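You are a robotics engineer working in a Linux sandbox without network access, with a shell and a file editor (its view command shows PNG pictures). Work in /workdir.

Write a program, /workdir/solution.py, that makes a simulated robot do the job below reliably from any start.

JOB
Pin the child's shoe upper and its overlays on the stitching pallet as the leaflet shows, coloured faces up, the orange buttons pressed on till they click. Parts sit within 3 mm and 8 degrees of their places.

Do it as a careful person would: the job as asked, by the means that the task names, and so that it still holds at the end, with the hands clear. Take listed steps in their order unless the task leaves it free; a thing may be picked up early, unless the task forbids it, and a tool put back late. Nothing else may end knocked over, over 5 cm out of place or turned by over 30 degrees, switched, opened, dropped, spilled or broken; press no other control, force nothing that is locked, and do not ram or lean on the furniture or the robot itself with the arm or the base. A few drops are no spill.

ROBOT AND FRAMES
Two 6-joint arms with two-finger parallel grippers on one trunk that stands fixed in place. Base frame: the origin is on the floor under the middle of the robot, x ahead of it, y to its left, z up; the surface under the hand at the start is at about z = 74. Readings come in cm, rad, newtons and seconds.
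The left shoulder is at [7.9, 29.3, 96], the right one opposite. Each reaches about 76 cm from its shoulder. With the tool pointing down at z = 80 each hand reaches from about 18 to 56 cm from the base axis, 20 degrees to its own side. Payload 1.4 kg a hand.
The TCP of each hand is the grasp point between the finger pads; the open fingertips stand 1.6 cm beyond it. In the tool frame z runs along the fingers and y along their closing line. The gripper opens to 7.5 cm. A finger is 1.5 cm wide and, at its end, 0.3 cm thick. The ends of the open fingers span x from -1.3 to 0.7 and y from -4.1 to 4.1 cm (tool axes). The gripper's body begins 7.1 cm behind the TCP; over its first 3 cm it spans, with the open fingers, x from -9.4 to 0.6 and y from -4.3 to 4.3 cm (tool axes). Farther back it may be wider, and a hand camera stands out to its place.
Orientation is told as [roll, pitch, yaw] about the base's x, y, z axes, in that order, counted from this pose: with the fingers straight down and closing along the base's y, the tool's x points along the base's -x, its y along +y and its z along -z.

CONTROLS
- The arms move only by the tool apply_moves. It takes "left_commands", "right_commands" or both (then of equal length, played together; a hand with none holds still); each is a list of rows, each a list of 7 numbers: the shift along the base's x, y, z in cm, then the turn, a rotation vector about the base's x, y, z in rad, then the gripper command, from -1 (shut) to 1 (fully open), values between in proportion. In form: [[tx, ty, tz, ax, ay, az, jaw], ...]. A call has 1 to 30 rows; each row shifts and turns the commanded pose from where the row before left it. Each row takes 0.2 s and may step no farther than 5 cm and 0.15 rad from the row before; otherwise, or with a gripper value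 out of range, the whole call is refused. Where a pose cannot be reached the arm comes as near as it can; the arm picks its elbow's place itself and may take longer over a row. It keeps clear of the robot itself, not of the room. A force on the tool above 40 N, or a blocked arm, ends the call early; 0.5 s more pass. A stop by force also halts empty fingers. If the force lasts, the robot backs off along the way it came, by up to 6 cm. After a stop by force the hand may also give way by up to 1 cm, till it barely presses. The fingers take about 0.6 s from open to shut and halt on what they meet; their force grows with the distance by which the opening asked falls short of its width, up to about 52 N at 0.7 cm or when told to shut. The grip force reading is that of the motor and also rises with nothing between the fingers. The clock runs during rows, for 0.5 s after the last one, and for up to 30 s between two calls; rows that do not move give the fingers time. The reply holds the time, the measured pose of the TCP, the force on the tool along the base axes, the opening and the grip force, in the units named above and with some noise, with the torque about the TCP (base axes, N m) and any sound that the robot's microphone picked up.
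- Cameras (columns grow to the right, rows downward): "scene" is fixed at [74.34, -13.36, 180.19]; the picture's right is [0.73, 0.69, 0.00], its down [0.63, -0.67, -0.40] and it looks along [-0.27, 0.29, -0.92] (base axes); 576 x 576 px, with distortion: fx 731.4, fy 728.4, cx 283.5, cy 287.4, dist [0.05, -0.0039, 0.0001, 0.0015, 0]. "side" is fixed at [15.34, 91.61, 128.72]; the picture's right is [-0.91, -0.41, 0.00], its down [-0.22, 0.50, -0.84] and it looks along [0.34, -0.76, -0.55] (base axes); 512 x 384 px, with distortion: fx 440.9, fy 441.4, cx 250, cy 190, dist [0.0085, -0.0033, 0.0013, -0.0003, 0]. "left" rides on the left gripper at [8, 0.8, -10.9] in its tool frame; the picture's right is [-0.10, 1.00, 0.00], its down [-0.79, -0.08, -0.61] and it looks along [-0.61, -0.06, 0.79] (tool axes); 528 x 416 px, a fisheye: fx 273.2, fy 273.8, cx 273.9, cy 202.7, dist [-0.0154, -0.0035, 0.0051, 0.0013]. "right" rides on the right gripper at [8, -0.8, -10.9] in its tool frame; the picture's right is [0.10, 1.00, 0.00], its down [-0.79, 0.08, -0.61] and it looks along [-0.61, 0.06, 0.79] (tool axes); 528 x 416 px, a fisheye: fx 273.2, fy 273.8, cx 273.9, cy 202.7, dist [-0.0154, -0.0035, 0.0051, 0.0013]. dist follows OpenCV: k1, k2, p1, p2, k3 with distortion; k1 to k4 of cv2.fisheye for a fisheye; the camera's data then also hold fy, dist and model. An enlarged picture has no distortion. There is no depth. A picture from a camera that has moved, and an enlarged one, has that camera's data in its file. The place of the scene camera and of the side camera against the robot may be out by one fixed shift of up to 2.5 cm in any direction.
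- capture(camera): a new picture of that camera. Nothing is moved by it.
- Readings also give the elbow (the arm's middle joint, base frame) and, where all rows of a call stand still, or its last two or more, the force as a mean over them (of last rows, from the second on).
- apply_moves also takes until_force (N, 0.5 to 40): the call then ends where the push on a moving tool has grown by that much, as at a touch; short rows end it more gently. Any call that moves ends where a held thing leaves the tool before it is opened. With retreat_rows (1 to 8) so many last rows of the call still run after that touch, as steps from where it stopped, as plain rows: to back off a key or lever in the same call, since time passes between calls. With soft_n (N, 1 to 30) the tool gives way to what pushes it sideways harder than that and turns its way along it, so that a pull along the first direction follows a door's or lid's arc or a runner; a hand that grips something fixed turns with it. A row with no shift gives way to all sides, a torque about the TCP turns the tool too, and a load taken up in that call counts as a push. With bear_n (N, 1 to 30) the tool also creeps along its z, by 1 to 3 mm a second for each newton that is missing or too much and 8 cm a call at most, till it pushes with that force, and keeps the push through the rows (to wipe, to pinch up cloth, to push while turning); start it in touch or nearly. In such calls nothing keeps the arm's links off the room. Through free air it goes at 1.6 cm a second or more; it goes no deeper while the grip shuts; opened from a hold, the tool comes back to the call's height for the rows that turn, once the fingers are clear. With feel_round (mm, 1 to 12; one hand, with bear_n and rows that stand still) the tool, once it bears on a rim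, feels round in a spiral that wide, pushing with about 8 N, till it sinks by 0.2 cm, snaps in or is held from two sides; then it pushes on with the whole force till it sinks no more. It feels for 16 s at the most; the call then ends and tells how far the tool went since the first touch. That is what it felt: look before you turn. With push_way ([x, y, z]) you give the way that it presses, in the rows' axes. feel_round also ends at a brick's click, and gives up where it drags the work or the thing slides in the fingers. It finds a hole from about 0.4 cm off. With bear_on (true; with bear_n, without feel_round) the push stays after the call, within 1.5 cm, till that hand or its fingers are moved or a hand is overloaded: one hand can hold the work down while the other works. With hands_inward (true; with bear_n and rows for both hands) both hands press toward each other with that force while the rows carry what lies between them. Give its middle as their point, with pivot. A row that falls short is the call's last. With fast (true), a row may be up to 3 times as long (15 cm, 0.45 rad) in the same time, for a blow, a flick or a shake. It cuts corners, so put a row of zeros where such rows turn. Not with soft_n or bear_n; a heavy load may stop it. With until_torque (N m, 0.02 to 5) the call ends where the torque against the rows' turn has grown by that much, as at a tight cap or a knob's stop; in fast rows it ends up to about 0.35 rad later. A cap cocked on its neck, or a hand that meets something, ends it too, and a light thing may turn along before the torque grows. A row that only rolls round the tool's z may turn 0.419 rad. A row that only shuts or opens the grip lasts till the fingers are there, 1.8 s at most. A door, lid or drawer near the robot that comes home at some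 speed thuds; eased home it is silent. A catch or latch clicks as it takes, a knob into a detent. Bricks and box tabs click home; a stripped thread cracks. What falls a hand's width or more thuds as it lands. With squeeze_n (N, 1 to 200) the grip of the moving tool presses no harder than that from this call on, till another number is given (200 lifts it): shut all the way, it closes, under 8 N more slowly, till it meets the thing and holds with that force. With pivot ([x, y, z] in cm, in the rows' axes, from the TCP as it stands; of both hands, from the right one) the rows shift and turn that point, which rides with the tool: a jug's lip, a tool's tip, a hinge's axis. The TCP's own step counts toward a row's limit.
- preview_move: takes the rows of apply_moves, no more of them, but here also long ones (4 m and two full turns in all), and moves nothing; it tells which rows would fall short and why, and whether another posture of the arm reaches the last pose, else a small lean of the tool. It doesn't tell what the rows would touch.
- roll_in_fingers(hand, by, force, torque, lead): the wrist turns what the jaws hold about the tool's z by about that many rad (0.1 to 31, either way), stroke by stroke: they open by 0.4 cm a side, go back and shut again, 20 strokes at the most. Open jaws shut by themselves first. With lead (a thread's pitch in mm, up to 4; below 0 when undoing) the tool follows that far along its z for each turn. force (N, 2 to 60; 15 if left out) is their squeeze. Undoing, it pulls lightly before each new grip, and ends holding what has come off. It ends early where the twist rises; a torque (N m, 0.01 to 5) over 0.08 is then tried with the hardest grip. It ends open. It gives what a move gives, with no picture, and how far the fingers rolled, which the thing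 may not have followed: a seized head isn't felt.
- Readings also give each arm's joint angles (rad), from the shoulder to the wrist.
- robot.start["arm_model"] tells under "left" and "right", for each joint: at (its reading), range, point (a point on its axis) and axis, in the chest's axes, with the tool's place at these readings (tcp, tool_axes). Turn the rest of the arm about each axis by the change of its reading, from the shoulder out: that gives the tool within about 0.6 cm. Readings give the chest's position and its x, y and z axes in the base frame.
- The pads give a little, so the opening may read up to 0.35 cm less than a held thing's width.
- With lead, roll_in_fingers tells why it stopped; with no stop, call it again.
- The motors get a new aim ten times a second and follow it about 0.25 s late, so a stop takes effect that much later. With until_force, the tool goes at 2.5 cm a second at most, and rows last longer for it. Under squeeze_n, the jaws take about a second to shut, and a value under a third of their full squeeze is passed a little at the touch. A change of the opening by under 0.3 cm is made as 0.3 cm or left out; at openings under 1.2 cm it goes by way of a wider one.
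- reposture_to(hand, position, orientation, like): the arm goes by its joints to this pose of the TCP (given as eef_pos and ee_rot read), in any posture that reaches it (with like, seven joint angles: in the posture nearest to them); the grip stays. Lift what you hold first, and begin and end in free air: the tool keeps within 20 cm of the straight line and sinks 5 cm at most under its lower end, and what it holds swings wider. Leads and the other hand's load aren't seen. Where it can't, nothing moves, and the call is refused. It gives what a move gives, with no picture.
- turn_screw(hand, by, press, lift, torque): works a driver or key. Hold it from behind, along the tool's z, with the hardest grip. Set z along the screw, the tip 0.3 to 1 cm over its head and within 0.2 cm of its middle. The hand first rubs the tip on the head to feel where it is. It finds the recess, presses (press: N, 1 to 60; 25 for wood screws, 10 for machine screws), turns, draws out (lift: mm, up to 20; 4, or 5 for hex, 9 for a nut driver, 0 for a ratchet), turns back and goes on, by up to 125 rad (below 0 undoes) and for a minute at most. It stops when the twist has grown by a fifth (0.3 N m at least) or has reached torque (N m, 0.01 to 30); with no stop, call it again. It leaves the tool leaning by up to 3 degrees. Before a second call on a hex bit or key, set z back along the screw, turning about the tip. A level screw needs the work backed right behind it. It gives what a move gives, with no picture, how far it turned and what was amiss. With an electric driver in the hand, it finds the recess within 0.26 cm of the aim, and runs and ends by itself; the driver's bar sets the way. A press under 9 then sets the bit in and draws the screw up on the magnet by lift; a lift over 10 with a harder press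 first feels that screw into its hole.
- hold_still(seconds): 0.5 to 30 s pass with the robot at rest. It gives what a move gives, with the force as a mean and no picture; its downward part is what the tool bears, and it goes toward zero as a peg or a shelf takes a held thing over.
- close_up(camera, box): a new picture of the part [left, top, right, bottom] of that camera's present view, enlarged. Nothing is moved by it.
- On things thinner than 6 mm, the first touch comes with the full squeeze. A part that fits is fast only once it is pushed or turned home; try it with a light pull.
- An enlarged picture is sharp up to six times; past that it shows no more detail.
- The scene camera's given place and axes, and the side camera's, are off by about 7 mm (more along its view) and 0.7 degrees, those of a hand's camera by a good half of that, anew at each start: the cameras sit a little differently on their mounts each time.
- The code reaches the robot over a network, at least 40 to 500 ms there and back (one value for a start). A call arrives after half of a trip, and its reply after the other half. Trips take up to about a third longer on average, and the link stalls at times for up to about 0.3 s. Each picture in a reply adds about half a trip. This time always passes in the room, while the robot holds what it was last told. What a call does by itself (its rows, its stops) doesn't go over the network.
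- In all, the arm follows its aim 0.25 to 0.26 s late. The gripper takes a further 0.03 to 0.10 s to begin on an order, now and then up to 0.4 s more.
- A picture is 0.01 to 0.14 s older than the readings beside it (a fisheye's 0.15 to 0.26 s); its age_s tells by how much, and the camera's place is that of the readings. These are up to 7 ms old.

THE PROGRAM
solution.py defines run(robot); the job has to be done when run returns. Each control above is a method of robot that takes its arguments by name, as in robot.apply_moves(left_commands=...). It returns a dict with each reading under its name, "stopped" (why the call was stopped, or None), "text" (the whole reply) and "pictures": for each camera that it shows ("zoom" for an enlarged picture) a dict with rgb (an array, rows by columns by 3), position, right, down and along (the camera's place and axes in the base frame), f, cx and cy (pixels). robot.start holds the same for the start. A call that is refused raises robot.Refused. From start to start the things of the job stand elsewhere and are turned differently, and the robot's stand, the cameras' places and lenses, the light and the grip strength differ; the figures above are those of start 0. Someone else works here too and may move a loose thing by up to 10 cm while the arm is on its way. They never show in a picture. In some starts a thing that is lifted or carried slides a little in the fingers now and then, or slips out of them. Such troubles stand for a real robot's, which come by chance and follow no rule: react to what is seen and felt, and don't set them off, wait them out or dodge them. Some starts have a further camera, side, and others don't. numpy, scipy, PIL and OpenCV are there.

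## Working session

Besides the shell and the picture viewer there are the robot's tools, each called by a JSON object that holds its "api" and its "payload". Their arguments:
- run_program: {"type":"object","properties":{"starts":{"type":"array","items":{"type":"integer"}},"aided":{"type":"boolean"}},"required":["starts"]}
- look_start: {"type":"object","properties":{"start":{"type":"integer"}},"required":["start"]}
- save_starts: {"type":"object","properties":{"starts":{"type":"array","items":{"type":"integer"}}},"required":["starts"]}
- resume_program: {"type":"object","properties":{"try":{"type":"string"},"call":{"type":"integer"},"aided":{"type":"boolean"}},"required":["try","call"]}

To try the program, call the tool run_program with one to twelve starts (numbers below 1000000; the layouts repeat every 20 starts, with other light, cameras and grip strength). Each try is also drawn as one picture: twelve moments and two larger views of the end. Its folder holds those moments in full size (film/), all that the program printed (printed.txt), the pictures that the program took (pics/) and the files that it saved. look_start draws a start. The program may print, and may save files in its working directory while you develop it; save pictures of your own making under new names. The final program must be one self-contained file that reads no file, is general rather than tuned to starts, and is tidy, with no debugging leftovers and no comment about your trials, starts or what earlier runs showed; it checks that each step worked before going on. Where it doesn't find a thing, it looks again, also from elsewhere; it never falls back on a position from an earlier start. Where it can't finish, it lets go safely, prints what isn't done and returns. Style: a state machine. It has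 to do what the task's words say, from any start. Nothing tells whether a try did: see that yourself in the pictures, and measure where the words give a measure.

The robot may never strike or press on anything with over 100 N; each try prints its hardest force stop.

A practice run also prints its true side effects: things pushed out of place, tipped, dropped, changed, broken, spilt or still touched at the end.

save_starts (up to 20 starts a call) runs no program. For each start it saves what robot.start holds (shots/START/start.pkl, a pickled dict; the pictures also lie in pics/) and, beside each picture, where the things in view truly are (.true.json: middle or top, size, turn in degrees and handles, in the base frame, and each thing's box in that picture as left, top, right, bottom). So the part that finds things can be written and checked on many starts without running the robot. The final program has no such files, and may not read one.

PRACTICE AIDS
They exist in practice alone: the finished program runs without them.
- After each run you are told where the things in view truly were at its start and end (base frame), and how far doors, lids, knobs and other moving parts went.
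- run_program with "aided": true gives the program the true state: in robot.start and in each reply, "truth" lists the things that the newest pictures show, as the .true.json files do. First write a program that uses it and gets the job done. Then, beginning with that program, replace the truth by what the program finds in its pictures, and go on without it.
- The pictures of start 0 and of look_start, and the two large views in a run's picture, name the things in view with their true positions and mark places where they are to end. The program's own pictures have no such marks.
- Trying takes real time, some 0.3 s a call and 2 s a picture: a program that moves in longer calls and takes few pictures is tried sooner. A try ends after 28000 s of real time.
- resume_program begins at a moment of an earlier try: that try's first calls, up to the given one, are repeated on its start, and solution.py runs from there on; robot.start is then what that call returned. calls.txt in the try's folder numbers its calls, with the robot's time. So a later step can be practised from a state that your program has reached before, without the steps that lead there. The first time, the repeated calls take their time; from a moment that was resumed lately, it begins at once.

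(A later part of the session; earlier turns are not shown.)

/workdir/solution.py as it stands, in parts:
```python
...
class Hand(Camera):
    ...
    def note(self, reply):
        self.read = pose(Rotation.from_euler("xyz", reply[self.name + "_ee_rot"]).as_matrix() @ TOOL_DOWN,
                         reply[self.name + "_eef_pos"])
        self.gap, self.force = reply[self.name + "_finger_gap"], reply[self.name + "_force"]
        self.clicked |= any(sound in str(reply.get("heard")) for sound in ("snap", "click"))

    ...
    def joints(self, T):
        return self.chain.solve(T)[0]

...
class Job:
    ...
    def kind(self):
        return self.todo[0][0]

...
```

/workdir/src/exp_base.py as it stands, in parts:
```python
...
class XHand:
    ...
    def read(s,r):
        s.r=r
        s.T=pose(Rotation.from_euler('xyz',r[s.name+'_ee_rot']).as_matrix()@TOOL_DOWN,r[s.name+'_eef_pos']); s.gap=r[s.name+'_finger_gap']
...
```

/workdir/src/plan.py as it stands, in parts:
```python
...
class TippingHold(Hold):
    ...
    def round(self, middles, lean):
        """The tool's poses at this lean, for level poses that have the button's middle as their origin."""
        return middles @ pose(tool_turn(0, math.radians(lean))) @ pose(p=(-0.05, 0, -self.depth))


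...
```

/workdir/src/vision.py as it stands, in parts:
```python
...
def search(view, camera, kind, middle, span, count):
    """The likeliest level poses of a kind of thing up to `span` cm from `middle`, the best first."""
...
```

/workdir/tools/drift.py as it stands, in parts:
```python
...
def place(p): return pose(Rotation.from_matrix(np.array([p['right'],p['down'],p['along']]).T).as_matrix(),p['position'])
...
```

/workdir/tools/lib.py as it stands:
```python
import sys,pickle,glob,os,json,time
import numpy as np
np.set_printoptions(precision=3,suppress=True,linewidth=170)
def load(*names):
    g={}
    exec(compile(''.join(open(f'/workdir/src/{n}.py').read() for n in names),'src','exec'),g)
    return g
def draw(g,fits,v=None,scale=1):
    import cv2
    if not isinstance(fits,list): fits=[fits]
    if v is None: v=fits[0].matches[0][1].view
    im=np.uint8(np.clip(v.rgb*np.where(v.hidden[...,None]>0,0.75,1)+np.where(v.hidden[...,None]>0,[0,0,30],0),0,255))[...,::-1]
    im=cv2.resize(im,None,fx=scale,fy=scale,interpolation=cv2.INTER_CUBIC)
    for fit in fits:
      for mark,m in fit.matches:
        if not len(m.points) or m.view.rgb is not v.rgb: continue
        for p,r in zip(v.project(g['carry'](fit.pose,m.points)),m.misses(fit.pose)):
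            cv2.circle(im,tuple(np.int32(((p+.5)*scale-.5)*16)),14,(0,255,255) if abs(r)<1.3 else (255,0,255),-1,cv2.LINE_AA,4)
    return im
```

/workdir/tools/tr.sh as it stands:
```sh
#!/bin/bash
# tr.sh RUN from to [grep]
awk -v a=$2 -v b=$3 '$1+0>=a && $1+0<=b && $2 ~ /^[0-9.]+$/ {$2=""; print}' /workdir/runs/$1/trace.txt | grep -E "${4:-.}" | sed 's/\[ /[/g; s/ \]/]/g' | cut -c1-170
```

View /tmp/m.png

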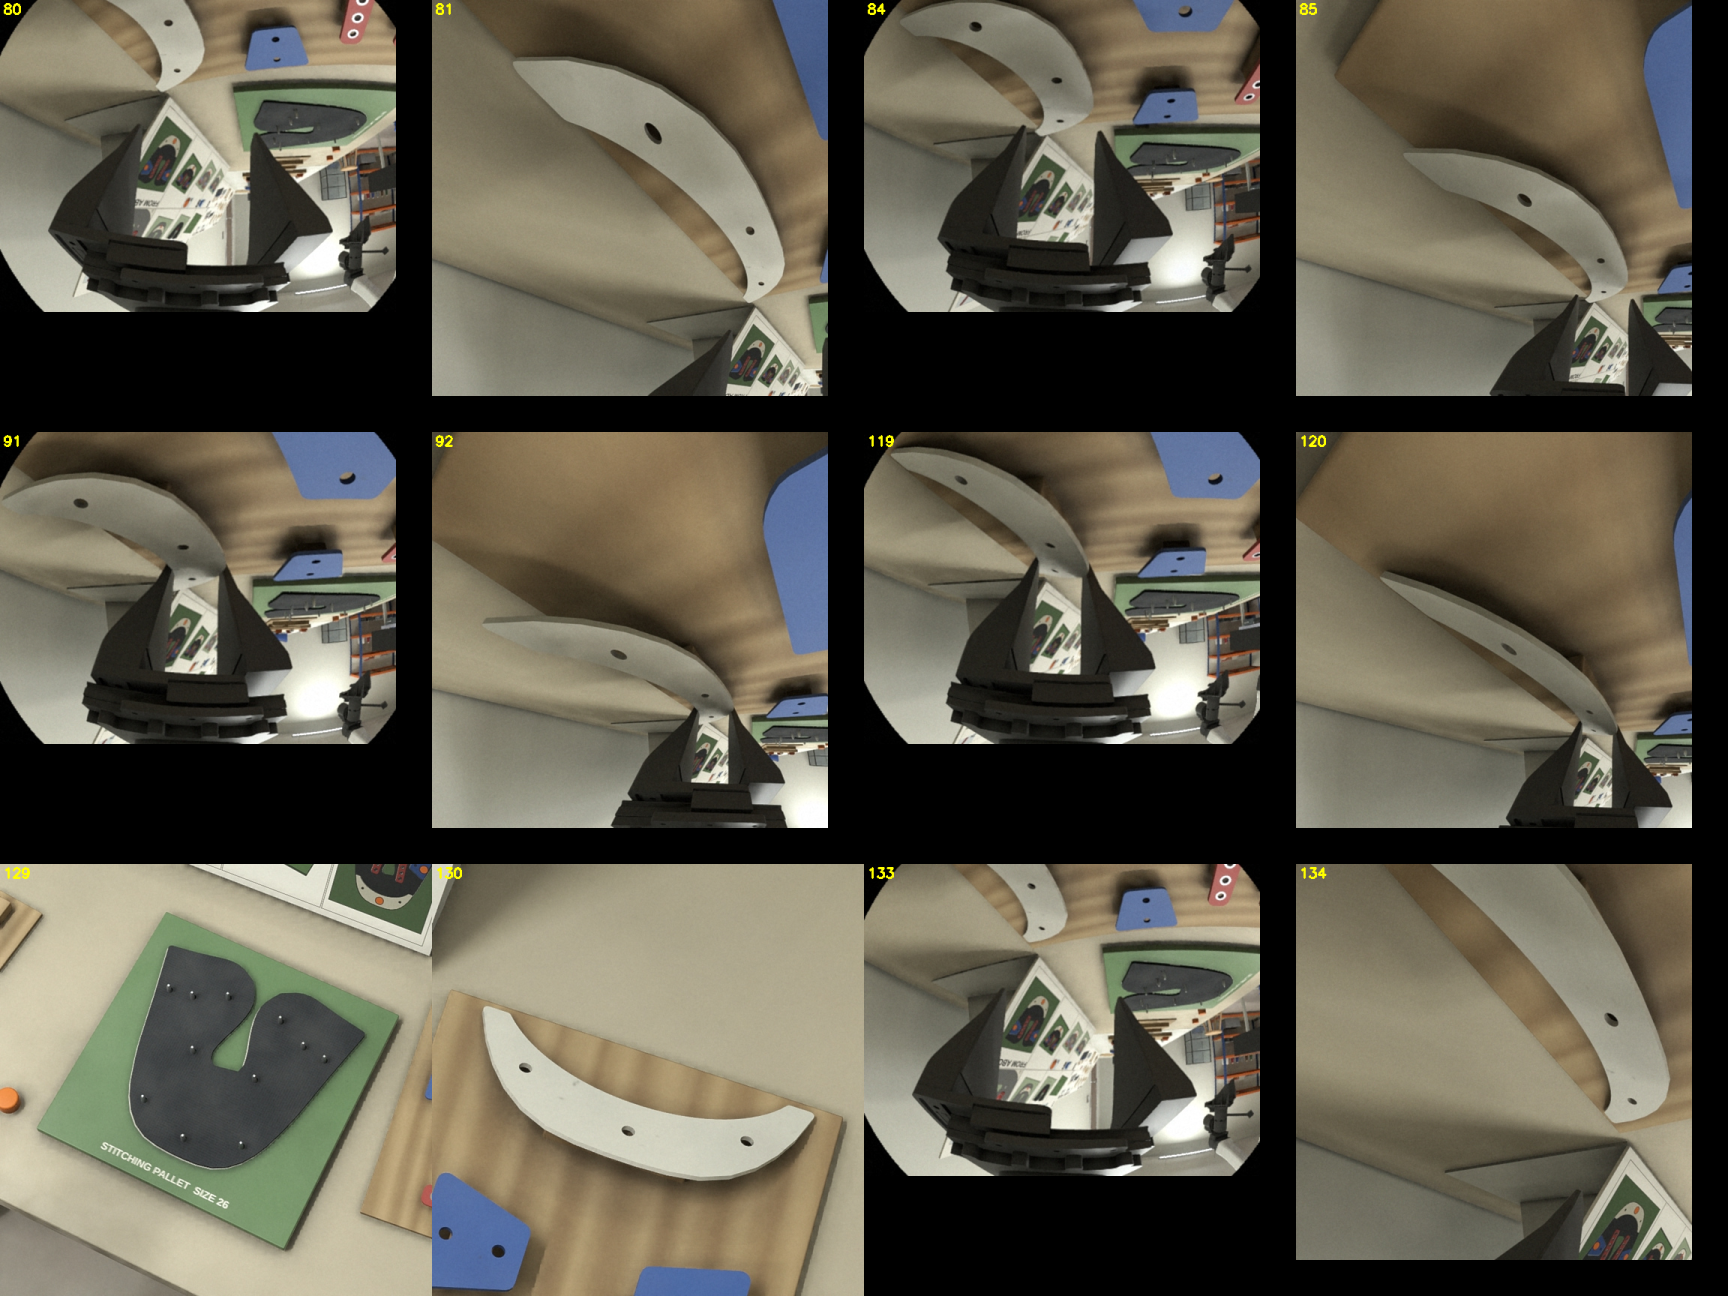

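```bash
cd /workdir && cat > tools/sag.py <<'E'
from lib import *
import re
rows=[]
for run in sorted(sum([glob.glob(f'/workdir/runs/{a}*') for a in sys.argv[1:]],[])):
    st,log=pickle.load(open(f'{run}/rec.pkl','rb')); L=open(f'{run}/trace.txt').read().split('\n')
    for i,l in enumerate(L):
        m=re.search(r' move (\w+)(?: \w+)? (left|right) lean (-?\d+).*\[\s*(\S+)\s+(\S+)\s*\] ->',l)
        if m: kind,side,lean=m.group(1),m.group(2),int(m.group(3))
        m=re.search(r'at grip \[(.*?)\] \[(.*?)\]',l)
        if m: at=np.array(m.group(1).split(),float); f=eval(m.group(2))
        m=re.search(r'^\s*(\d+).* gap ([\d.]+) width',l)
        if m:
            n=int(m.group(1)); a=log[n-2][2]; b=log[n-1][2]
            c=[r for _,_,r in log[n:n+1]][0]
            p=lambda r: np.array(r[side+'_eef_pos'])
            o=[re.search(r'overhang (\S+)',x) for x in L[i:i+5]]; o=[float(x.group(1)) for x in o if x]
            sh=np.array([7.9,29.3 if side=='left' else -29.3]); r=np.linalg.norm(p(a)[:2]-sh)
            rows.append((run[14:],n,kind,lean,r,at,p(b)-p(a),o[0] if o else np.nan,f[2],p(a)[2]))
pickle.dump(rows,open('/tmp/sag.pkl','wb'))
for kind in('vamp','toe','eyestay','side','button'):
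    R=[r for r in rows if r[2]==kind]; d=np.array([r[6] for r in R]); at=np.array([r[5] for r in R]); o=np.array([r[7] for r in R])
    print(kind,len(R),'dz pct',np.percentile(d[:,2],[0,10,25,50,75,90,100]).round(2),'|dxy|',np.percentile(np.linalg.norm(d[:,:2],axis=1),[50,90,100]).round(2),'at xy',np.percentile(np.linalg.norm(at[:,:2],axis=1),[50,90,100]).round(2),'at z',np.percentile(at[:,2],[0,10,50,90,100]).round(2),'over',np.nanpercentile(o,[0,10,50,90,100]).round(2))
for r in rows:
    if r[2]=='toe': print(r[0],r[1],r[3],'r%.0f'%r[4],r[5],r[6].round(2),r[7])
E
PYTHONPATH=$PYTHONPATH:tools python3 tools/sag.py 015 016
```

```text
vamp 25 dz pct [-0.24 -0.13 -0.06 -0.02  0.    0.01  0.02] |dxy| [0.11 0.17 0.2 ] at xy [0.18 0.27 0.28] at z [-0.22 -0.16 -0.07  0.05  0.1 ] over [0.08 0.19 0.29 0.43 0.74]
toe 31 dz pct [-0.55 -0.38 -0.34 -0.18 -0.05 -0.01  0.27] |dxy| [0.12 0.21 0.69] at xy [0.17 0.33 0.52] at z [-0.72 -0.15 -0.07  0.3   0.41] over [-0.21  0.12  0.42  0.72  0.9 ]
eyestay 50 dz pct [-0.46 -0.34 -0.27 -0.15 -0.07  0.02  0.15] |dxy| [0.11 0.17 0.3 ] at xy [0.17 0.28 0.35] at z [-0.27 -0.18  0.    0.14  0.22] over [-0.09  0.18  0.39  0.61  0.73]
side 63 dz pct [-0.65 -0.32 -0.24 -0.08 -0.02  0.02  0.08] |dxy| [0.13 0.29 0.42] at xy [0.14 0.28 0.34] at z [-0.29 -0.14 -0.01  0.18  0.23] over [-0.11 -0.07  0.27  0.59  1.32]
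button 72 dz pct [-0.23 -0.15 -0.11 -0.06 -0.01  0.01  0.82] |dxy| [0.08 0.2  0.56] at xy [0.2  0.32 0.57] at z [-0.24 -0.09 -0.02  0.09  0.83] over [-1.05 -0.47 -0.31 -0.16 -0.06]
015_start140 108 41 r59 [0.18 0.01 0.07] [ 0.1  0.  -0.2] 0.42
015_start141 92 36 r53 [ 0.04  0.06 -0.13] [0.09 0.07 0.01] 0.32
015_start142 170 36 r59 [-0.03 -0.09 -0.11] [ 0.03 -0.1  -0.11] 0.37
015_start143 90 36 r56 [ 0.23 -0.03 -0.1 ] [-0.22  0.04 -0.55] 0.9
015_start143 115 36 r56 [-0.13 -0.06 -0.07] [ 0.    0.05 -0.34] 0.57
015_start145 86 36 r56 [ 0.31  0.14 -0.1 ] [-0.06  0.02 -0.38] 0.72
015_start145 115 36 r56 [0.23 0.21 0.16] [-0.1  -0.04 -0.53] 0.54
015_start147 119 28 r51 [ 0.28 -0.05  0.17] [ 0.06 -0.1  -0.22] 0.2
015_start151 103 36 r55 [-0.16  0.03  0.01] [ 0.11 -0.06 -0.05] 0.12
015_start151 145 20 r30 [ 0.12 -0.19  0.35] [ 0.5  -0.14 -0.01] -0.17
015_start152 127 28 r52 [ 0.31  0.13 -0.2 ] [ 0.05  0.01 -0.08] 0.33
015_start152 171 36 r41 [-0.14 -0.14  0.3 ] [ 0.1  -0.11 -0.02] -0.15
015_start154 120 28 r48 [ 0.09 -0.09  0.03] [-0.01  0.08 -0.29] 0.42
015_start155 87 36 r55 [ 0.17  0.03 -0.01] [ 0.06  0.11 -0.15] 0.56
015_start156 85 36 r55 [ 0.1  -0.01 -0.15] [ 0.04  0.04 -0.19] 0.41
015_start157 84 36 r57 [ 0.05 -0.09  0.03] [ 0.02  0.18 -0.16] 0.28
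016_start200 90 41 r59 [ 0.11  0.01 -0.19] [ 0.19 -0.04  0.05] 0.38
016_start201 111 36 r53 [ 0.11  0.03 -0.09] [ 0.07  0.02 -0.02] 0.38
016_start202 180 36 r59 [ 0.28  0.14 -0.06] [-0.02  0.14 -0.18] 0.6
016_start203 94 36 r56 [-0.    0.01 -0.12] [-0.01  0.08 -0.33] 0.6
016_start204 87 20 r48 [ 0.06 -0.07 -0.14] [-0.01  0.15 -0.17] 0.51
016_start205 84 36 r56 [0.25 0.15 0.09] [-0.04 -0.12 -0.35] 0.6
016_start206 95 20 r49 [-0.06  0.12 -0.13] [ 0.12 -0.09 -0.19] 0.53
016_start207 80 28 r51 [0.23 0.01 0.05] [-0.02  0.04 -0.22] 0.32
016_start208 101 36 r59 [0.16 0.07 0.41] [-0.1  -0.04 -0.37] 0.7
016_start208 135 36 r59 [-0.23  0.23 -0.72] [ 0.18 -0.1   0.27] 0.57
016_start209 106 10 r41 [-0.04 -0.03 -0.11] [ 0.13  0.17 -0.06] 0.26
016_start210 90 36 r58 [ 0.5   0.15 -0.09] [-0.05  0.05 -0.45] 0.83
016_start210 118 36 r58 [0.11 0.13 0.04] [-0.02  0.03 -0.35] 0.84
016_start211 93 36 r55 [ 0.13  0.16 -0.14] [ 0.1  -0.08 -0.16] 0.26
016_start211 144 20 r30 [-0.25  0.06  0.37] [ 0.64 -0.27 -0.04] -0.21
```

```bash
cd /workdir && cat > tools/sag2.py <<'E'
from lib import *
rows=[]
for run in sorted(sum([glob.glob(f'/workdir/runs/{a}*') for a in sys.argv[1:]],[])):
    g={}; exec(compile(open(f'{run}/solution.py').read(),'solution.py','exec'),g)
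    st,log=pickle.load(open(f'{run}/rec.pkl','rb')); states=pickle.load(open(f'{run}/states.pkl','rb'))
    for n0,name,blob in states:
        if name!='pinch': continue
        class R: start=log[n0-1][2]; Refused=KeyError
        job=g['load_job'](blob,R); h=job.hand
        q0=h.joints(h.read); qa=h.joints(h.aim); z0=h.read[2,3]
        prev=[np.array(log[k][2][h.name+'_eef_pos'])[2] for k in range(n0-4,n0) if h.name+'_eef_pos' in log[k][2]]
        h.note(log[n0][2]); q1=h.joints(h.read); z1=h.read[2,3]
        rows.append((run[14:],n0,job.kind.name,job.place[2,3],h.aim[2,3]-z0,z1-z0,(qa-q0)*h.chain.signs*1000,(q1-q0)*h.chain.signs*1000,np.mean(h.lags,axis=0)*h.chain.signs*1000,[l[0][:4] for l in log[n0-4:n0]],prev))
pickle.dump(rows,open('/tmp/sag2.pkl','wb'))
for r in rows:
    if r[2] in('toe cap',) or r[5]<-0.33: print(r[0],r[1],r[2],'z%.1f aim %.2f dz %.2f'%r[3:6],r[6].round().astype(int),r[7].round().astype(int),r[8].round().astype(int))
E
PYTHONPATH=$PYTHONPATH:tools python3 tools/sag2.py 015 016
```

```text
015_start140 107 toe cap z76.4 aim -0.40 dz -0.20 [ 1  4  6 -7  4  2] [  0   0   8 -15   4  -3] [ 1  1  9 -8  5  1]
015_start141 91 toe cap z75.8 aim -0.09 dz 0.01 [ 1  4 -2 -4  5  5] [ -1  -2   6 -12   5   6] [ 2  5  0 -1  4  7]
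015_start142 169 toe cap z75.9 aim 0.02 dz -0.11 [ 2 -7 13 -7 -2  5] [-2  2  0 -2 -1  7] [ 3 -1  4  3 -2  5]
015_start143 89 toe cap z75.9 aim -0.47 dz -0.55 [ 2 12 -7  4  1  3] [ 2  8  5 -4  1  1] [ 3  6 -3  4  3  5]
015_start143 114 toe cap z76.0 aim -0.36 dz -0.34 [ 1 11 -8 -2  0  1] [  0   6   3 -10   2   2] [  2   6 -10   6   1   3]
015_start143 288 side panel z76.2 aim -0.37 dz -0.43 [  2   2  12 -14   6   1] [  1   7   5 -11   5  -1] [  4   1  10 -13   2   4]
015_start145 85 toe cap z75.8 aim -0.11 dz -0.38 [ 2 -4 12 -7  0  2] [  0   3  10 -14   1   3] [ 3 -8 12 -4 -1  4]
015_start145 114 toe cap z75.8 aim -0.07 dz -0.53 [-1 -1  5  2  5 -1] [ 0  8  5 -8  0  2] [ 0 -3 -6 11  4 -2]
015_start145 219 eyestay z75.9 aim -0.40 dz -0.35 [  2   7   4 -12   2   2] [  0   4   8 -12   0   0] [ 3  3  7 -8  0  2]
015_start145 379 side panel z76.1 aim -0.44 dz -0.42 [  2   9   1 -14   6   3] [  0   6   6 -10   3   2] [ 4  7  5 -9  6  4]
015_start147 118 toe cap z75.8 aim -0.46 dz -0.22 [ 2 13 -8  2  1  1] [-3  6 -3 -3  2  0] [  2   6 -14   8   2   1]
015_start151 102 toe cap z75.5 aim -0.01 dz -0.05 [ 1  4 -6  2  3  1] [-2  0  3 -6  2  2] [ 3  5 -6  6  6  0]
015_start151 144 toe cap z74.0 aim -0.97 dz -0.01 [  0  32   4 -35   4  -3] [ -3   3  -3 -17   4  -1] [  0   1  11 -13   4   1]
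015_start151 201 eyestay z76.1 aim -0.46 dz -0.46 [  2  17 -14   9  -3  -5] [ 0  8  4 -4 -1 -2] [  1   8 -11  10  -5  -3]
015_start152 126 toe cap z75.7 aim -0.31 dz -0.08 [ 2  2  8 -9  1  1] [-1  2 -1 -3  3 -2] [ 4 10 -1 -1  1  3]
015_start152 170 toe cap z74.2 aim -0.97 dz -0.02 [  3  23   5 -28   5  -2] [-1  3 -2 -5  4  2] [  3   6   6 -12   7   1]
015_start154 119 toe cap z75.7 aim -0.12 dz -0.29 [ 2  2  2 -3  4  3] [  1   3   7 -14   2   7] [ 2  1  3 -3  4  3]
015_start155 86 toe cap z75.7 aim -0.41 dz -0.15 [  2   9   0 -10   4   6] [  1   2   3 -10   2   5] [ 3  5  7 -8  4  6]
015_start156 84 toe cap z75.9 aim -0.60 dz -0.19 [ 0 13 -1 -9  7  4] [-2  7 -4 -3  6  5] [ 1 13  3 -6  7  4]
015_start156 174 eyestay z76.3 aim -0.52 dz -0.34 [  4  15 -10   3  -1   7] [ 2  7 -1  0 -2  6] [ 3 10 -7  5  2  4]
015_start157 83 toe cap z75.6 aim -0.39 dz -0.16 [  1   0  15 -16   6   1] [  1  -3  15 -18   7   3] [ 2  2 10 -8  2  2]
016_start200 89 toe cap z76.4 aim -0.45 dz 0.05 [ 1 12 -9  2  4  3] [  0   5 -12   2   3   3] [  1   6   8 -11   3   0]
016_start200 142 eyestay z75.7 aim -0.40 dz -0.42 [ 3 11 -3 -4  2  3] [ 1 12 -5  2  3  0] [ 4  4 -4  1  2  4]
016_start200 301 side panel z76.0 aim -0.38 dz -0.38 [ 4 10 -7  3  3  6] [ 0  6  3 -7  3  2] [ 4  5 -8  4  3  7]
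016_start201 110 toe cap z75.8 aim -0.37 dz -0.02 [  2   4   8 -15   4   5] [ -1  -2   6 -10   3   4] [ 3  2  8 -8  3  6]
016_start201 167 eyestay z76.7 aim -0.52 dz -0.43 [ 2  6  6 -9  6  0] [  1   5   8 -13   5   4] [ 2 -1 12 -7  5 -2]
016_start202 179 toe cap z75.9 aim -0.37 dz -0.18 [  1  13 -12   4   4   5] [ 2  3  3 -8  2  4] [  1  15 -24  13   4   5]
016_start203 93 toe cap z76.0 aim -0.38 dz -0.33 [ 1  9 -2 -7  3  6] [ 1  9 -5 -4  1  5] [ 2 10 -1 -2  3  9]
016_start203 283 side panel z76.2 aim -0.67 dz -0.65 [ 2 12  1 -8  3  3] [ 0 13 -1 -3  1  4] [  1   4   7 -12   5   2]
016_start204 86 toe cap z75.7 aim -0.40 dz -0.17 [ 2  7  3 -8  3  3] [ 2  6 -5  0  2  1] [  3   5  12 -14   2   5]
016_start205 83 toe cap z75.8 aim -0.71 dz -0.35 [ 3 17 -8  1  0  2] [-2  8 -4  2 -1  7] [  3  16 -10   3   0   3]
016_start206 94 toe cap z75.7 aim -0.17 dz -0.19 [ -1  14 -20  11   7   1] [ -4  14 -20  11   3   2] [ 2  8 -6  2  6  1]
016_start206 214 eyestay z76.6 aim -0.45 dz -0.44 [ 2 13 -9  2  1  4] [ 0  6  4 -5  4  1] [ 2  5  2 -5  2  2]
016_start206 319 side panel z76.0 aim -0.63 dz -0.51 [  0  17 -10  -1   5  -1] [  0  15 -12   8   3   1] [-1 13 -3 -2  6 -2]
016_start207 79 toe cap z75.8 aim -0.36 dz -0.22 [  1  20 -25  14   3   4] [ 1  7 -6  2 -2  4] [  1  16 -18   9   5   2]
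016_start208 100 toe cap z76.3 aim -0.26 dz -0.37 [  1  21 -34  21   2  -3] [ -2  31 -51  31   2  -3] [  0   3 -18  12   2  -2]
016_start208 134 toe cap z76.3 aim 0.60 dz 0.27 [  0 -15  10  -8   1   1] [  0  -8   8 -10   1   2] [ 1  3 -5 10  3  4]
016_start209 105 toe cap z75.6 aim -0.51 dz -0.06 [  3  16  -7 -12   2   3] [ 1  3 -2 -6  4  3] [ 4 17 -5 -3  4  9]
016_start210 89 toe cap z76.3 aim -0.47 dz -0.45 [ 0 14 -9  0  6  2] [  0  14 -11   2   2   4] [  1  10 -14   3   6   2]
016_start210 117 toe cap z76.4 aim -0.30 dz -0.35 [  1  13 -14   2   2   2] [  1   3   8 -11   0   1] [ 2 -2  4 -6  0  3]
016_start211 92 toe cap z75.6 aim -0.33 dz -0.16 [ 3  8 -2 -5  2  2] [-3  4 -1 -5  2  5] [ 4  2  7 -7  3  3]
016_start211 143 toe cap z74.0 aim -0.87 dz -0.04 [  3  28   2 -27   5   1] [ -4   8 -11 -14   3   0] [ 3  7  7 -4  3 -1]
```

```bash
cd /workdir && python3 - <<'E'
import pickle,numpy as np
np.set_printoptions(precision=2,suppress=True,linewidth=170)
R=pickle.load(open('/tmp/sag2.pkl','rb'))
for name,sel in(('riser',[r for r in R if r[3]>75.2 and r[2]!='button' and r[2]!='vamp']),('vamp',[r for r in R if r[2]=='vamp']),('button',[r for r in R if r[2]=='button' and r[4]>-1])):
    a=np.array([r[4] for r in sel]); d=np.array([r[5] for r in sel])
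    k=np.polyfit(a,d,1); print(name,len(sel),'aim',a.mean().round(2),a.std().round(2),'dz',d.mean().round(2),d.std().round(2),'fit',k,'res',(d-np.polyval(k,a)).std().round(2))
    A=np.array([r[6] for r in sel]); D=np.array([r[7] for r in sel])
    for j in range(6):
        k=np.polyfit(A[:,j],D[:,j],1); print('   j',j,'A',A[:,j].mean().round(1),A[:,j].std().round(1),'D',D[:,j].mean().round(1),D[:,j].std().round(1),k,(D[:,j]-np.polyval(k,A[:,j])).std().round(1))
# by run
import collections
c=collections.defaultdict(list)
for r in R:
    if r[3]>75.2 and r[2]!='button': c[r[0]].append('%.2f/%.2f'%(r[4],r[5]))
for k,v in c.items(): print(k,' '.join(v))
E
```

```text
riser 122 aim -0.34 0.18 dz -0.18 0.15 fit [ 0.33 -0.07] res 0.14
   j 0 A 1.8 1.5 D 0.2 1.4 [ 0.16 -0.06] 1.4
   j 1 A 8.1 6.2 D 4.5 4.7 [0.43 0.95] 3.9
   j 2 A -1.9 9.4 D -0.7 8.0 [0.5  0.22] 6.5
   j 3 A -4.4 7.8 D -4.7 6.9 [ 0.49 -2.56] 5.7
   j 4 A 2.1 2.6 D 1.8 2.3 [0.55 0.64] 1.8
   j 5 A 2.2 2.9 D 2.1 2.5 [0.47 1.03] 2.1
vamp 25 aim -0.31 0.11 dz -0.05 0.07 fit [ 0.14 -0.  ] res 0.07
   j 0 A 1.6 1.2 D -0.3 1.8 [ 0.09 -0.42] 1.8
   j 1 A 7.5 3.0 D 2.0 2.4 [ 0.39 -0.88] 2.1
   j 2 A 0.3 3.4 D -1.4 4.1 [ 0.83 -1.63] 2.9
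   j 3 A -6.6 3.5 D -2.2 4.2 [0.78 2.91] 3.2
   j 4 A 3.9 2.4 D 1.2 1.9 [ 0.46 -0.57] 1.5
   j 5 A 2.2 2.4 D 2.4 2.2 [0.51 1.32] 1.9
button 70 aim -0.22 0.27 dz -0.07 0.07 fit [ 0.04 -0.06] res 0.07
   j 0 A 1.0 3.3 D -0.2 1.8 [ 0.17 -0.41] 1.7
   j 1 A 8.2 8.5 D 2.9 2.4 [0.03 2.72] 2.3
   j 2 A -3.2 7.2 D -1.7 3.1 [ 0.15 -1.26] 2.9
   j 3 A -3.8 9.4 D -2.3 3.7 [ 0.09 -1.95] 3.6
   j 4 A 2.6 3.2 D 1.9 2.5 [0.39 0.87] 2.2
   j 5 A 0.5 4.8 D 1.5 3.1 [0.35 1.33] 2.6
015_start140 -0.35/-0.01 -0.40/-0.20 -0.22/-0.15 -0.11/-0.12 -0.22/-0.16 -0.24/-0.31
015_start141 -0.15/-0.01 -0.09/0.01 -0.32/-0.22 -0.24/-0.10 -0.31/-0.19 -0.46/-0.30
015_start142 -0.44/-0.23 0.02/-0.11 -0.37/-0.16 -0.31/-0.23 -0.23/-0.19
015_start143 -0.38/-0.14 -0.47/-0.55 -0.36/-0.34 -0.21/-0.11 -0.26/0.02 -0.37/-0.43 -0.54/-0.08
015_start145 -0.24/0.02 -0.11/-0.38 -0.07/-0.53 -0.46/-0.28 -0.40/-0.35 -0.45/-0.11 -0.45/-0.15 -0.44/-0.42
015_start147 -0.13/0.00 -0.46/-0.22 -0.11/-0.03 0.02/-0.12 -0.27/-0.08 -0.22/0.08
015_start151 -0.37/-0.04 -0.01/-0.05 -0.46/-0.46 -0.40/-0.26 -0.27/-0.17 -0.22/-0.32
015_start152 -0.45/-0.07 -0.36/-0.05 -0.31/-0.08 -0.41/-0.33 -0.30/0.03 0.02/0.06 -0.17/-0.16
015_start154 -0.37/-0.12 -0.12/-0.29 -0.22/0.08 -0.37/-0.20 -0.24/-0.18 0.04/-0.04
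015_start155 -0.41/0.00 -0.41/-0.15 -0.63/-0.17 -0.70/-0.26 -0.23/-0.03 -0.37/-0.03
015_start156 -0.26/-0.02 -0.60/-0.19 -0.27/-0.15 -0.52/-0.34 -0.49/0.04 -0.52/0.04 -0.30/-0.02
015_start157 -0.41/0.02 -0.39/-0.16 -0.37/-0.05 -0.58/-0.27 -0.45/-0.08 -0.54/-0.19
016_start200 -0.43/-0.06 -0.45/0.05 -0.40/-0.42 -0.36/-0.03 -0.35/-0.26 -0.38/-0.38
016_start201 -0.24/-0.07 -0.37/-0.02 -0.52/-0.43 -0.50/-0.12 -0.71/-0.15 -0.82/-0.22
016_start202 -0.24/-0.24 -0.37/-0.18 -0.35/-0.15 -0.28/0.15 -0.38/-0.17
016_start203 -0.42/-0.06 -0.38/-0.33 -0.31/-0.29 -0.22/-0.15 -0.67/-0.65 -0.39/-0.22 -0.50/-0.18
016_start204 -0.45/0.01 -0.40/-0.17 -0.54/-0.29 -0.30/-0.29 -0.21/-0.28 -0.18/-0.05
016_start205 -0.32/-0.05 -0.71/-0.35 -0.25/-0.09 -0.41/-0.13 -0.27/-0.32 -0.30/-0.14
016_start206 -0.09/-0.02 -0.17/-0.19 -0.35/-0.03 -0.45/-0.44 -0.05/0.00 -0.63/-0.51 -0.52/-0.26
016_start207 -0.32/-0.02 -0.36/-0.22 -0.12/-0.15 -0.29/-0.25 -0.44/-0.26 -0.28/-0.15
016_start208 -0.32/0.00 -0.26/-0.37 0.60/0.27 -0.25/-0.30 -0.30/-0.16 -0.17/-0.03 -0.31/-0.28
016_start209 -0.10/-0.01 -0.51/-0.06 -0.14/-0.06 -0.26/-0.23 -0.33/-0.03 -0.68/-0.28
016_start210 -0.26/0.00 -0.47/-0.45 -0.30/-0.35
016_start211 -0.32/0.00 -0.33/-0.16 -0.27/-0.03 -0.28/-0.10 -0.30/-0.28 -0.46/0.07
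```

```bash
cd /workdir && bash tools/tr.sh 016_start202 578 900 "miss\|lower\|pallet\|force\|lift_off\|press" | cut -c1-130 | head -150
```

```text
(no output)
```

```bash
cd /workdir && cat tools/tr.sh; bash tools/tr.sh 016_start202 578 1170 | grep -E "miss|lower|pallet|force|lift_off|press" | awk '{ if ($0 ~ /pallet/) {p=$0} else print ($0 ~ /miss/ ? substr(p,1,90) " | " : "") $0 }' | sed 's/mean \[[^]]*\]//' | cut -c1-150 | head -110
```

```text
#!/bin/bash
# tr.sh RUN from to [grep]
awk -v a=$2 -v b=$3 '$1+0>=a && $1+0<=b && $2 ~ /^[0-9.]+$/ {$2=""; print}' /workdir/runs/$1/trace.txt | grep -E "${4:-.}" | sed 's/\[ /[/g; s/ \]/]/g' | cut -c1-170
606  pallet [46.02 19.24 74.75] [(66, 71), (19, 32), (112, 122)] doubt 0.016 True | 606  miss [0.19 -0.02]  z 3.94 3.94
611  pallet [45.95 18.95 74.99] [(57, 64), (24, 34), (102, 114)] doubt 0.016 True | 611  miss [0.02 -0.01]  z 2.19 2.19
624  pallet [45.93 18.92 74.98] [(59, 64), (24, 34), (97, 112)] doubt 0.015 True | 624  miss [0.02 0.06]  z 1.65 1.65
624  lower
624  pallet [45.93 18.92 74.98] [(59, 64), (24, 34), (97, 112)] doubt 0.015 True | 624  miss [0.02 0.06]  z 1.65 1.65
627  force [-0.4, 0.4, 3.8]
630  pallet [45.91 18.89 74.97] [(59, 64), (26, 36), (88, 110)] doubt 0.015 True | 630  miss [-0.14 0.23]  z 1.3 1.3
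630  lift_off
635  pallet [45.97 18.92 75.1] [(59, 66), (20, 32), (103, 118)] doubt 0.017 True | 635  miss [-0.36 -0.17]  z 2.7 2.7
647  pallet [45.96 19.05 74.97] [(57, 62), (26, 36), (97, 111)] doubt 0.015 True | 647  miss [0.06 -0.03]  z 1.7 1.7
647  lower
647  pallet [45.96 19.05 74.97] [(57, 62), (26, 36), (97, 111)] doubt 0.015 True | 647  miss [0.06 -0.03]  z 1.7 1.7
649  force [-0.9, -0.4, 0.8]
652  pallet [45.95 18.95 74.99] [(60, 63), (26, 34), (92, 107)] doubt 0.014 True | 652  miss [0.02 0.01]  z 0.81 0.81
652  press
655  pressed 0.7 [38.61 18.8 77.68] [-0.6, -0.9, 4.6] False
657  pressed 1.4 [38.58 18.78 77.52] [-3.9, 1.7, 11.0] True
692  pallet [45.98 19.4 74.77] [(87, 87), (14, 24), (70, 94)] doubt 0.017 True | 692  miss [0.28 0.13]  z 3.7 3.7
698  pallet [45.98 18.93 75.] [(103, 103), (18, 30), (68, 94)] doubt 0.015 True | 698  miss [-0.09 -0.11]  z 2.1 2.1
704  pallet [45.91 18.96 74.96] [(104, 104), (17, 28), (68, 94)] doubt 0.015 True | 704  miss [-0.01 0.04]  z 1.57 1.57
704  lower
704  pallet [45.91 18.96 74.96] [(104, 104), (17, 28), (68, 94)] doubt 0.015 True | 704  miss [-0.01 0.04]  z 1.57 1.57
707  force [-1.7, 0.9, 2.6]
711  pallet [45.95 18.91 74.97] [(104, 104), (16, 28), (68, 93)] doubt 0.015 True | 711  miss [-0. 0.1]  z 1.4 1.4
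711  lift_off
717  pallet [45.94 18.96 75.07] [(105, 105), (17, 30), (71, 95)] doubt 0.015 True | 717  miss [-0.03 -0.26]  z 2.69 2.69
724  pallet [45.94 18.99 75.01] [(102, 102), (19, 30), (66, 93)] doubt 0.014 True | 724  miss [0.03 -0.02]  z 1.81 1.81
724  lower
724  pallet [45.94 18.99 75.01] [(102, 102), (19, 30), (66, 93)] doubt 0.014 True | 724  miss [0.03 -0.02]  z 1.81 1.81
726  force [-1.8, 0.8, 1.6]
730  pallet [45.94 18.88 74.98] [(76, 76), (18, 28), (55, 81)] doubt 0.013 True | 730  miss [-0.06 0.]  z 0.74 0.74
730  press
734  pressed 0.7 [49.73 27.43 77.65] [-4.2, 0.7, 5.0] False
736  pressed 1.4 [49.75 27.43 77.57] [-5.3, 0.6, 7.5] False
738  pressed 2.0999999999999996 [49.69 27.44 77.44] [-4.4, 0.7, 9.2] True
775  pallet [45.81 18.4 75.13] [(66, 66), (20, 24), (55, 78)] doubt 0.009 True | 775  miss [-0.41 0.06]  z 3.18 3.18
785  pallet [45.88 18.77 75.03] [(71, 71), (17, 22), (56, 79)] doubt 0.009 True | 785  miss [-0.21 0.1]  z 1.94 1.94
795  pallet [45.98 18.98 74.95] [(71, 71), (17, 22), (58, 77)] doubt 0.009 True | 795  miss [0. 0.02]  z 1.55 1.55
795  lower
795  pallet [45.98 18.98 74.95] [(71, 71), (17, 22), (58, 77)] doubt 0.009 True | 795  miss [0. 0.02]  z 1.55 1.55
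797  force [-3.3, 2.2, 1.1]
801  pallet [45.95 19.03 75.] [(69, 69), (17, 22), (51, 76)] doubt 0.009 True | 801  miss [0.04 0.2]  z 1.4 1.4
801  lift_off
808  pallet [45.97 18.9 75.] [(73, 73), (17, 22), (55, 80)] doubt 0.010 True | 808  miss [-0.29 -0.35]  z 2.47 2.47
818  pallet [45.91 18.9 75.04] [(70, 70), (17, 22), (56, 78)] doubt 0.010 True | 818  miss [-0.06 0.04]  z 1.59 1.59
818  lower
818  pallet [45.91 18.9 75.04] [(70, 70), (17, 22), (56, 78)] doubt 0.010 True | 818  miss [-0.06 0.04]  z 1.59 1.59
820  force [-2.5, 0.7, 2.8]
824  pallet [45.98 19.08 74.96] [(69, 69), (17, 22), (55, 77)] doubt 0.009 True | 824  miss [-0.04 0.28]  z 1.4 1.4
824  lift_off
831  pallet [46.01 18.91 75.] [(63, 72), (8, 22), (55, 79)] doubt 0.013 True | 831  miss [-0.32 -0.19]  z 2.55 2.55
857  pallet [45.89 18.85 75.04] [(70, 70), (17, 22), (57, 78)] doubt 0.009 True | 857  miss [-0.16 0.07]  z 1.65 1.65
867  pallet [45.96 19.1 75.04] [(73, 73), (18, 22), (49, 78)] doubt 0.007 True | 867  miss [0.05 -0.09]  z 1.71 1.71
883  pallet [45.96 18.97 74.94] [(71, 71), (17, 22), (53, 78)] doubt 0.010 True | 883  miss [-0.14 -0.06]  z 1.66 1.66
883  lower
883  pallet [45.96 18.97 74.94] [(71, 71), (17, 22), (53, 78)] doubt 0.010 True | 883  miss [-0.14 -0.06]  z 1.66 1.66
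885  force [-2.4, 1.0, 1.7]
889  pallet [45.91 18.91 74.98] [(70, 70), (17, 22), (57, 78)] doubt 0.010 True | 889  miss [-0.06 0.22]  z 1.4 1.4
889  lift_off
899  pallet [45.99 18.99 75.01] [(73, 73), (17, 22), (55, 81)] doubt 0.010 True | 899  miss [-0.43 -0.42]  z 2.49 2.49
909  pallet [45.94 18.95 75.05] [(72, 72), (18, 22), (47, 75)] doubt 0.008 True | 909  miss [0.14 0.1]  z 1.49 1.49
909  lower
909  pallet [45.94 18.95 75.05] [(72, 72), (18, 22), (47, 75)] doubt 0.008 True | 909  miss [0.14 0.1]  z 1.49 1.49
912  force [0.7, -0.1, 2.8]
916  pallet [45.91 18.99 74.95] [(70, 70), (18, 22), (45, 74)] doubt 0.007 True | 916  miss [0.23 0.32]  z 1.4 1.4
916  lift_off
926  pallet [45.96 18.93 74.95] [(70, 70), (13, 22), (55, 81)] doubt 0.009 True | 926  miss [-0.22 -0.3]  z 2.78 2.78
944  pallet [45.98 18.94 75.05] [(70, 70), (17, 22), (57, 78)] doubt 0.010 True | 944  miss [-0.11 0.11]  z 1.4 1.4
944  lower
944  pallet [45.98 18.94 75.05] [(70, 70), (17, 22), (57, 78)] doubt 0.010 True | 944  miss [-0.11 0.11]  z 1.4 1.4
950  force [-3.2, 1.4, 1.3]
954  pallet [45.94 18.96 74.97] [(69, 69), (17, 22), (56, 77)] doubt 0.010 True | 954  miss [0. 0.34]  z 1.4 1.4
954  lift_off
964  pallet [46. 19.03 75.05] [(71, 71), (17, 22), (55, 79)] doubt 0.009 True | 964  miss [-0.38 -0.31]  z 2.44 2.44
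986  pallet [45.9 18.79 75.02] [(71, 72), (17, 22), (55, 78)] doubt 0.010 True | 986  miss [-0.09 -0.06]  z 1.7 1.7
996  pallet [45.95 18.99 74.94] [(74, 74), (18, 22), (54, 75)] doubt 0.008 True | 996  miss [0.14 -0.1]  z 1.65 1.65
996  lower
996  pallet [45.95 18.99 74.94] [(74, 74), (18, 22), (54, 75)] doubt 0.008 True | 996  miss [0.14 -0.1]  z 1.65 1.65
1002  force [-2.5, 2.3, 0.3]
1006  pallet [45.92 18.89 75.01] [(71, 71), (17, 22), (53, 75)] doubt 0.011 True | 1006  miss [0.23 0.14]  z 1.42 1.42
1006  lift_off
1081  pallet [46.01 19.12 74.99] [(75, 77), (9, 20), (54, 76)] doubt 0.014 True | 1081  miss [0.46 -0.17]  z 3.98 3.98
1090  pallet [46.01 19.02 75.03] [(70, 71), (17, 22), (55, 79)] doubt 0.009 True | 1090  miss [-0.25 0.01]  z 1.72 1.72
1114  pallet [45.8 18.73 74.97] [(73, 74), (17, 22), (57, 79)] doubt 0.009 True | 1114  miss [-0.16 0.12]  z 1.57 1.57
1130  pallet [46.06 19.1 75.03] [(72, 72), (17, 22), (56, 78)] doubt 0.009 True | 1130  miss [0.13 -0.15]  z 1.59 1.59
1142  pallet [45.94 18.98 74.96] [(71, 72), (17, 22), (55, 79)] doubt 0.009 True | 1142  miss [-0.02 0.04]  z 1.59 1.59
1142  lower
1142  pallet [45.94 18.98 74.96] [(71, 72), (17, 22), (55, 79)] doubt 0.009 True | 1142  miss [-0.02 0.04]  z 1.59 1.59
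1145  force [-0.7, 0.2, -0.4]
1149  pallet [45.94 18.91 75.04] [(68, 68), (17, 22), (54, 77)] doubt 0.009 True | 1149  miss [-0.07 -0.02]  z 0.93 0.93
1149  press
1153  pressed 0.7 [51.28 12.12 77.88] [-1.9, 1.3, 1.8] False
1156  pressed 1.4 [51.3 12.1 77.81] [-4.8, 2.9, 5.1] False
1158  pressed 2.0999999999999996 [51.29 12.09 77.75] [-5.1, 2.1, 8.1] False
1161  pressed 2.8 [51.29 12.06 77.59] [-5.1, 2.5, 9.2] True
```

```bash
cd /workdir && cat > tools/raw.py <<'E'
from lib import *
st,log=pickle.load(open(f'runs/{sys.argv[1]}/rec.pkl','rb')); side=sys.argv[4] if len(sys.argv)>4 else 'left'
L=open(f'runs/{sys.argv[1]}/trace.txt').read().split('\n'); base=int(L[0].split()[0])
for i in range(int(sys.argv[2]),int(sys.argv[3])+1):
    n,k,r=log[i-base-1]
    if side+'_eef_pos' in r and n in('apply_moves','hold_still'):
        rows=k.get(side+'_commands',[])
        print(i,'%.1f'%r['t'],n[:5],len(rows) or ' ',np.array(r[side+'_eef_pos']),(np.array(r[side+'_joint angles'])[[0,1,3,4,5,6]]*1000).round().astype(int),np.array(rows)[:,:3].sum(0).round(2) if rows else '')
    for l in L:
        if l.split()[:1]==[str(i)] and any(w in l for w in('miss','pallet','steer','lower')): print('      ',l[10:70])
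E
PYTHONPATH=$PYTHONPATH:tools python3 tools/raw.py 016_start202 785 890
```

```text
         pallet [45.88 18.77 75.03] [(71, 71), (17, 22), (56, 79)] 
         miss [-0.21  0.1 ] mean [-0.21  0.1 ] z 1.94 1.94
786 1176.4 apply 7 [51.85  8.36 79.35] [ 440  883 1311  585 1445 -489] [-0.09 -0.21 -0.41]
787 1177.7 hold_   [51.85  8.5  79.05] [ 436  887 1316  579 1443 -490] 
788 1178.9 hold_   [51.86  8.56 78.99] [ 436  888 1316  579 1443 -492] 
789 1180.1 hold_   [51.89  8.59 79.01] [ 435  888 1316  579 1443 -492] 
790 1181.4 hold_   [51.82  8.47 79.02] [ 438  887 1316  579 1445 -494] 
791 1182.6 hold_   [51.8   8.44 79.01] [ 440  887 1316  579 1443 -494] 
          steer [ 0.04  0.02 -0.14] 0.04
         pallet [45.98 18.98 74.95] [(71, 71), (17, 22), (58, 77)] 
         miss [0.   0.02] mean [0.   0.02] z 1.55 1.55
        lower
         miss [0.   0.02] mean [0.   0.02] z 1.55 1.55
796 1188.3 apply 3 [52.    8.52 78.84] [ 436  892 1318  567 1443 -492] [ 0.1  -0.05 -0.71]
797 1189.5 hold_   [52.01  8.53 78.85] [ 436  892 1318  567 1443 -492] 
         pallet [45.95 19.03 75.  ] [(69, 69), (17, 22), (51, 76)] 
         miss [0.04 0.2 ] mean [0.04 0.2 ] z 1.4 1.4
802 1195.8 apply 3 [51.48  8.7  80.04] [ 436  864 1316  613 1443 -494] [-0.34  0.16  2.15]
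803 1197.0 hold_   [51.42  8.71 79.94] [ 438  864 1321  609 1445 -496] 
804 1198.3 hold_   [51.44  8.73 79.94] [ 438  862 1321  609 1445 -494] 
         pallet [45.97 18.9  75.  ] [(73, 73), (17, 22), (55, 80)] 
         miss [-0.29 -0.35] mean [-0.29 -0.35] z 2.47 2.47
809 1204.9 apply 7 [51.88  8.58 79.2 ] [ 435  883 1318  579 1440 -490] [ 0.27 -0.05 -1.43]
810 1206.1 hold_   [51.96  8.66 79.2 ] [ 433  883 1316  579 1440 -492] 
811 1207.4 hold_   [51.9   8.72 79.05] [ 433  885 1321  576 1443 -490] 
812 1208.7 hold_   [51.89  8.66 79.05] [ 433  885 1321  576 1442 -492] 
813 1209.9 hold_   [51.9   8.66 79.09] [ 433  883 1321  576 1440 -492] 
814 1211.2 hold_   [51.8   8.51 79.1 ] [ 436  883 1321  576 1440 -492] 
          steer [-0.01  0.01 -0.01] 0.01
         pallet [45.91 18.9  75.04] [(70, 70), (17, 22), (56, 78)] 
         miss [-0.06  0.04] mean [-0.06  0.04] z 1.59 1.59
        lower
         miss [-0.06  0.04] mean [-0.06  0.04] z 1.59 1.59
819 1217.0 apply 4 [52.08  8.64 78.84] [ 433  894 1314  571 1442 -492] [ 0.11 -0.05 -0.75]
820 1218.3 hold_   [52.08  8.64 78.85] [ 433  894 1314  571 1442 -492] 
         pallet [45.98 19.08 74.96] [(69, 69), (17, 22), (55, 77)] 
         miss [-0.04  0.28] mean [-0.04  0.28] z 1.4 1.4
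825 1224.1 apply 3 [51.66  8.82 80.05] [ 433  862 1319  606 1442 -494] [-0.34  0.16  2.18]
826 1225.3 hold_   [51.65  8.81 80.02] [ 433  862 1319  606 1442 -494] 
827 1226.6 hold_   [51.65  8.81 80.02] [ 433  862 1319  606 1442 -494] 
         pallet [46.01 18.91 75.  ] [(63, 72), (8, 22), (55, 79)] d
         miss [-0.32 -0.19] mean [-0.32 -0.19] z 2.55 2.55
832 1233.0 apply 7 [51.81  8.66 79.31] [ 435  874 1330  572 1442 -489] [ 0.22  0.04 -1.44]
833 1234.3 hold_   [51.86  8.71 79.21] [ 433  876 1330  571 1440 -489] 
834 1235.5 hold_   [51.81  8.79 79.04] [ 431  881 1330  571 1440 -490] 
835 1236.8 hold_   [51.81  8.79 79.04] [ 431  881 1330  571 1440 -492] 
          steer [ 0.02  0.15 -0.07] 0.15
836 1238.9 apply 7 [51.8   8.6  79.43] [ 433  869 1335  569 1436 -489] [-0.01 -0.04  0.06]
837 1240.2 hold_   [51.81  8.71 79.27] [ 431  876 1330  572 1435 -490] 
838 1241.5 hold_   [51.81  8.82 79.09] [ 431  876 1335  567 1438 -492] 
839 1242.7 hold_   [51.73  8.71 79.08] [ 433  876 1335  567 1438 -492] 
840 1244.0 hold_   [51.78  8.8  79.07] [ 431  878 1335  567 1438 -492] 
841 1245.2 hold_   [51.79  8.78 79.09] [ 431  878 1335  567 1440 -490] 
          steer [ 0.    0.14 -0.01] 0.14
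842 1247.4 apply 7 [51.78  8.64 79.37] [ 433  873 1328  576 1438 -487] [-0.01 -0.05  0.  ]
843 1248.6 hold_   [51.76  8.45 79.35] [ 438  873 1333  567 1442 -485] 
844 1249.8 hold_   [51.74  8.79 79.1 ] [ 431  878 1332  572 1440 -490] 
845 1251.1 hold_   [51.76  8.74 79.16] [ 433  876 1332  572 1440 -492] 
846 1252.3 hold_   [51.76  8.79 79.08] [ 431  878 1332  572 1438 -494] 
847 1253.6 hold_   [51.76  8.75 79.11] [ 433  878 1332  572 1440 -492] 
          steer [-0.03  0.11  0.  ] 0.11
848 1255.8 apply 7 [51.8   8.59 79.38] [ 435  873 1328  574 1436 -487] [ 0.01 -0.05 -0.01]
849 1257.0 hold_   [51.78  8.79 79.  ] [ 431  881 1330  571 1440 -489] 
850 1258.3 hold_   [51.82  8.57 79.16] [ 435  880 1326  572 1440 -492] 
851 1259.6 hold_   [51.88  8.69 79.14] [ 433  880 1326  572 1440 -494] 
852 1260.8 hold_   [51.83  8.58 79.16] [ 436  880 1326  572 1442 -494] 
853 1262.1 hold_   [51.83  8.57 79.16] [ 436  880 1326  572 1442 -492] 
          steer [ 0.05 -0.07  0.06] 0.08
         pallet [45.89 18.85 75.04] [(70, 70), (17, 22), (57, 78)] 
         miss [-0.16  0.07] mean [-0.16  0.07] z 1.65 1.65
858 1268.6 apply 7 [51.74  8.43 79.45] [ 438  869 1335  569 1442 -489] [-0.11 -0.13  0.04]
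859 1269.9 hold_   [51.7   8.55 79.31] [ 436  873 1333  571 1438 -490] 
860 1271.1 hold_   [51.7   8.48 79.22] [ 438  873 1339  564 1442 -490] 
861 1272.4 hold_   [51.77  8.54 79.27] [ 436  871 1339  564 1442 -489] 
862 1273.6 hold_   [51.69  8.59 79.17] [ 436  874 1335  569 1440 -492] 
863 1274.9 hold_   [51.74  8.52 79.23] [ 436  873 1337  565 1442 -489] 
          steer [ 0.04 -0.    0.08] 0.04
         pallet [45.96 19.1  75.04] [(73, 73), (18, 22), (49, 78)] 
         miss [ 0.05 -0.09] mean [ 0.05 -0.09] z 1.71 1.71
868 1281.5 apply 7 [51.75  8.7  79.28] [ 431  878 1325  581 1436 -482] [ 0.06  0.18 -0.01]
869 1282.7 hold_   [51.74  8.73 79.2 ] [ 431  878 1326  579 1436 -485] 
870 1284.0 hold_   [51.77  8.71 79.21] [ 431  878 1325  579 1435 -487] 
871 1285.2 hold_   [51.8   8.8  79.21] [ 431  878 1325  579 1436 -489] 
872 1286.5 hold_   [51.8   8.77 79.23] [ 431  878 1325  579 1438 -489] 
873 1287.7 hold_   [51.72  8.6  79.24] [ 435  878 1325  579 1438 -487] 
          steer [-0.04 -0.1   0.07] 0.11
874 1289.9 apply 7 [51.74  8.58 79.32] [ 435  874 1330  572 1436 -487] [ 0.01  0.03 -0.03]
875 1291.1 hold_   [51.76  8.68 79.29] [ 433  878 1325  581 1435 -487] 
876 1292.4 hold_   [51.73  8.67 79.18] [ 433  881 1321  583 1435 -487] 
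877 1293.6 hold_   [51.67  8.52 79.18] [ 435  881 1321  583 1435 -487] 
878 1294.9 hold_   [51.72  8.82 79.03] [ 429  881 1328  578 1436 -485] 
879 1296.1 hold_   [51.79  8.73 79.14] [ 431  881 1323  579 1436 -487] 
          steer [ 0.02  0.03 -0.03] 0.04
         pallet [45.96 18.97 74.94] [(71, 71), (17, 22), (53, 78)] 
         miss [-0.14 -0.06] mean [-0.14 -0.06] z 1.66 1.66
        lower
         miss [-0.14 -0.06] mean [-0.14 -0.06] z 1.66 1.66
884 1302.1 apply 4 [52.    8.62 78.84] [ 431  887 1326  559 1436 -487] [ 0.12 -0.05 -0.82]
885 1303.4 hold_   [52.    8.62 78.85] [ 431  887 1326  559 1436 -487] 
         pallet [45.91 18.91 74.98] [(70, 70), (17, 22), (57, 78)] 
         miss [-0.06  0.22] mean [-0.06  0.22] z 1.4 1.4
890 1309.0 apply 3 [51.35  8.83 79.86] [ 433  859 1332  602 1436 -489] [-0.35  0.16  2.21]
```

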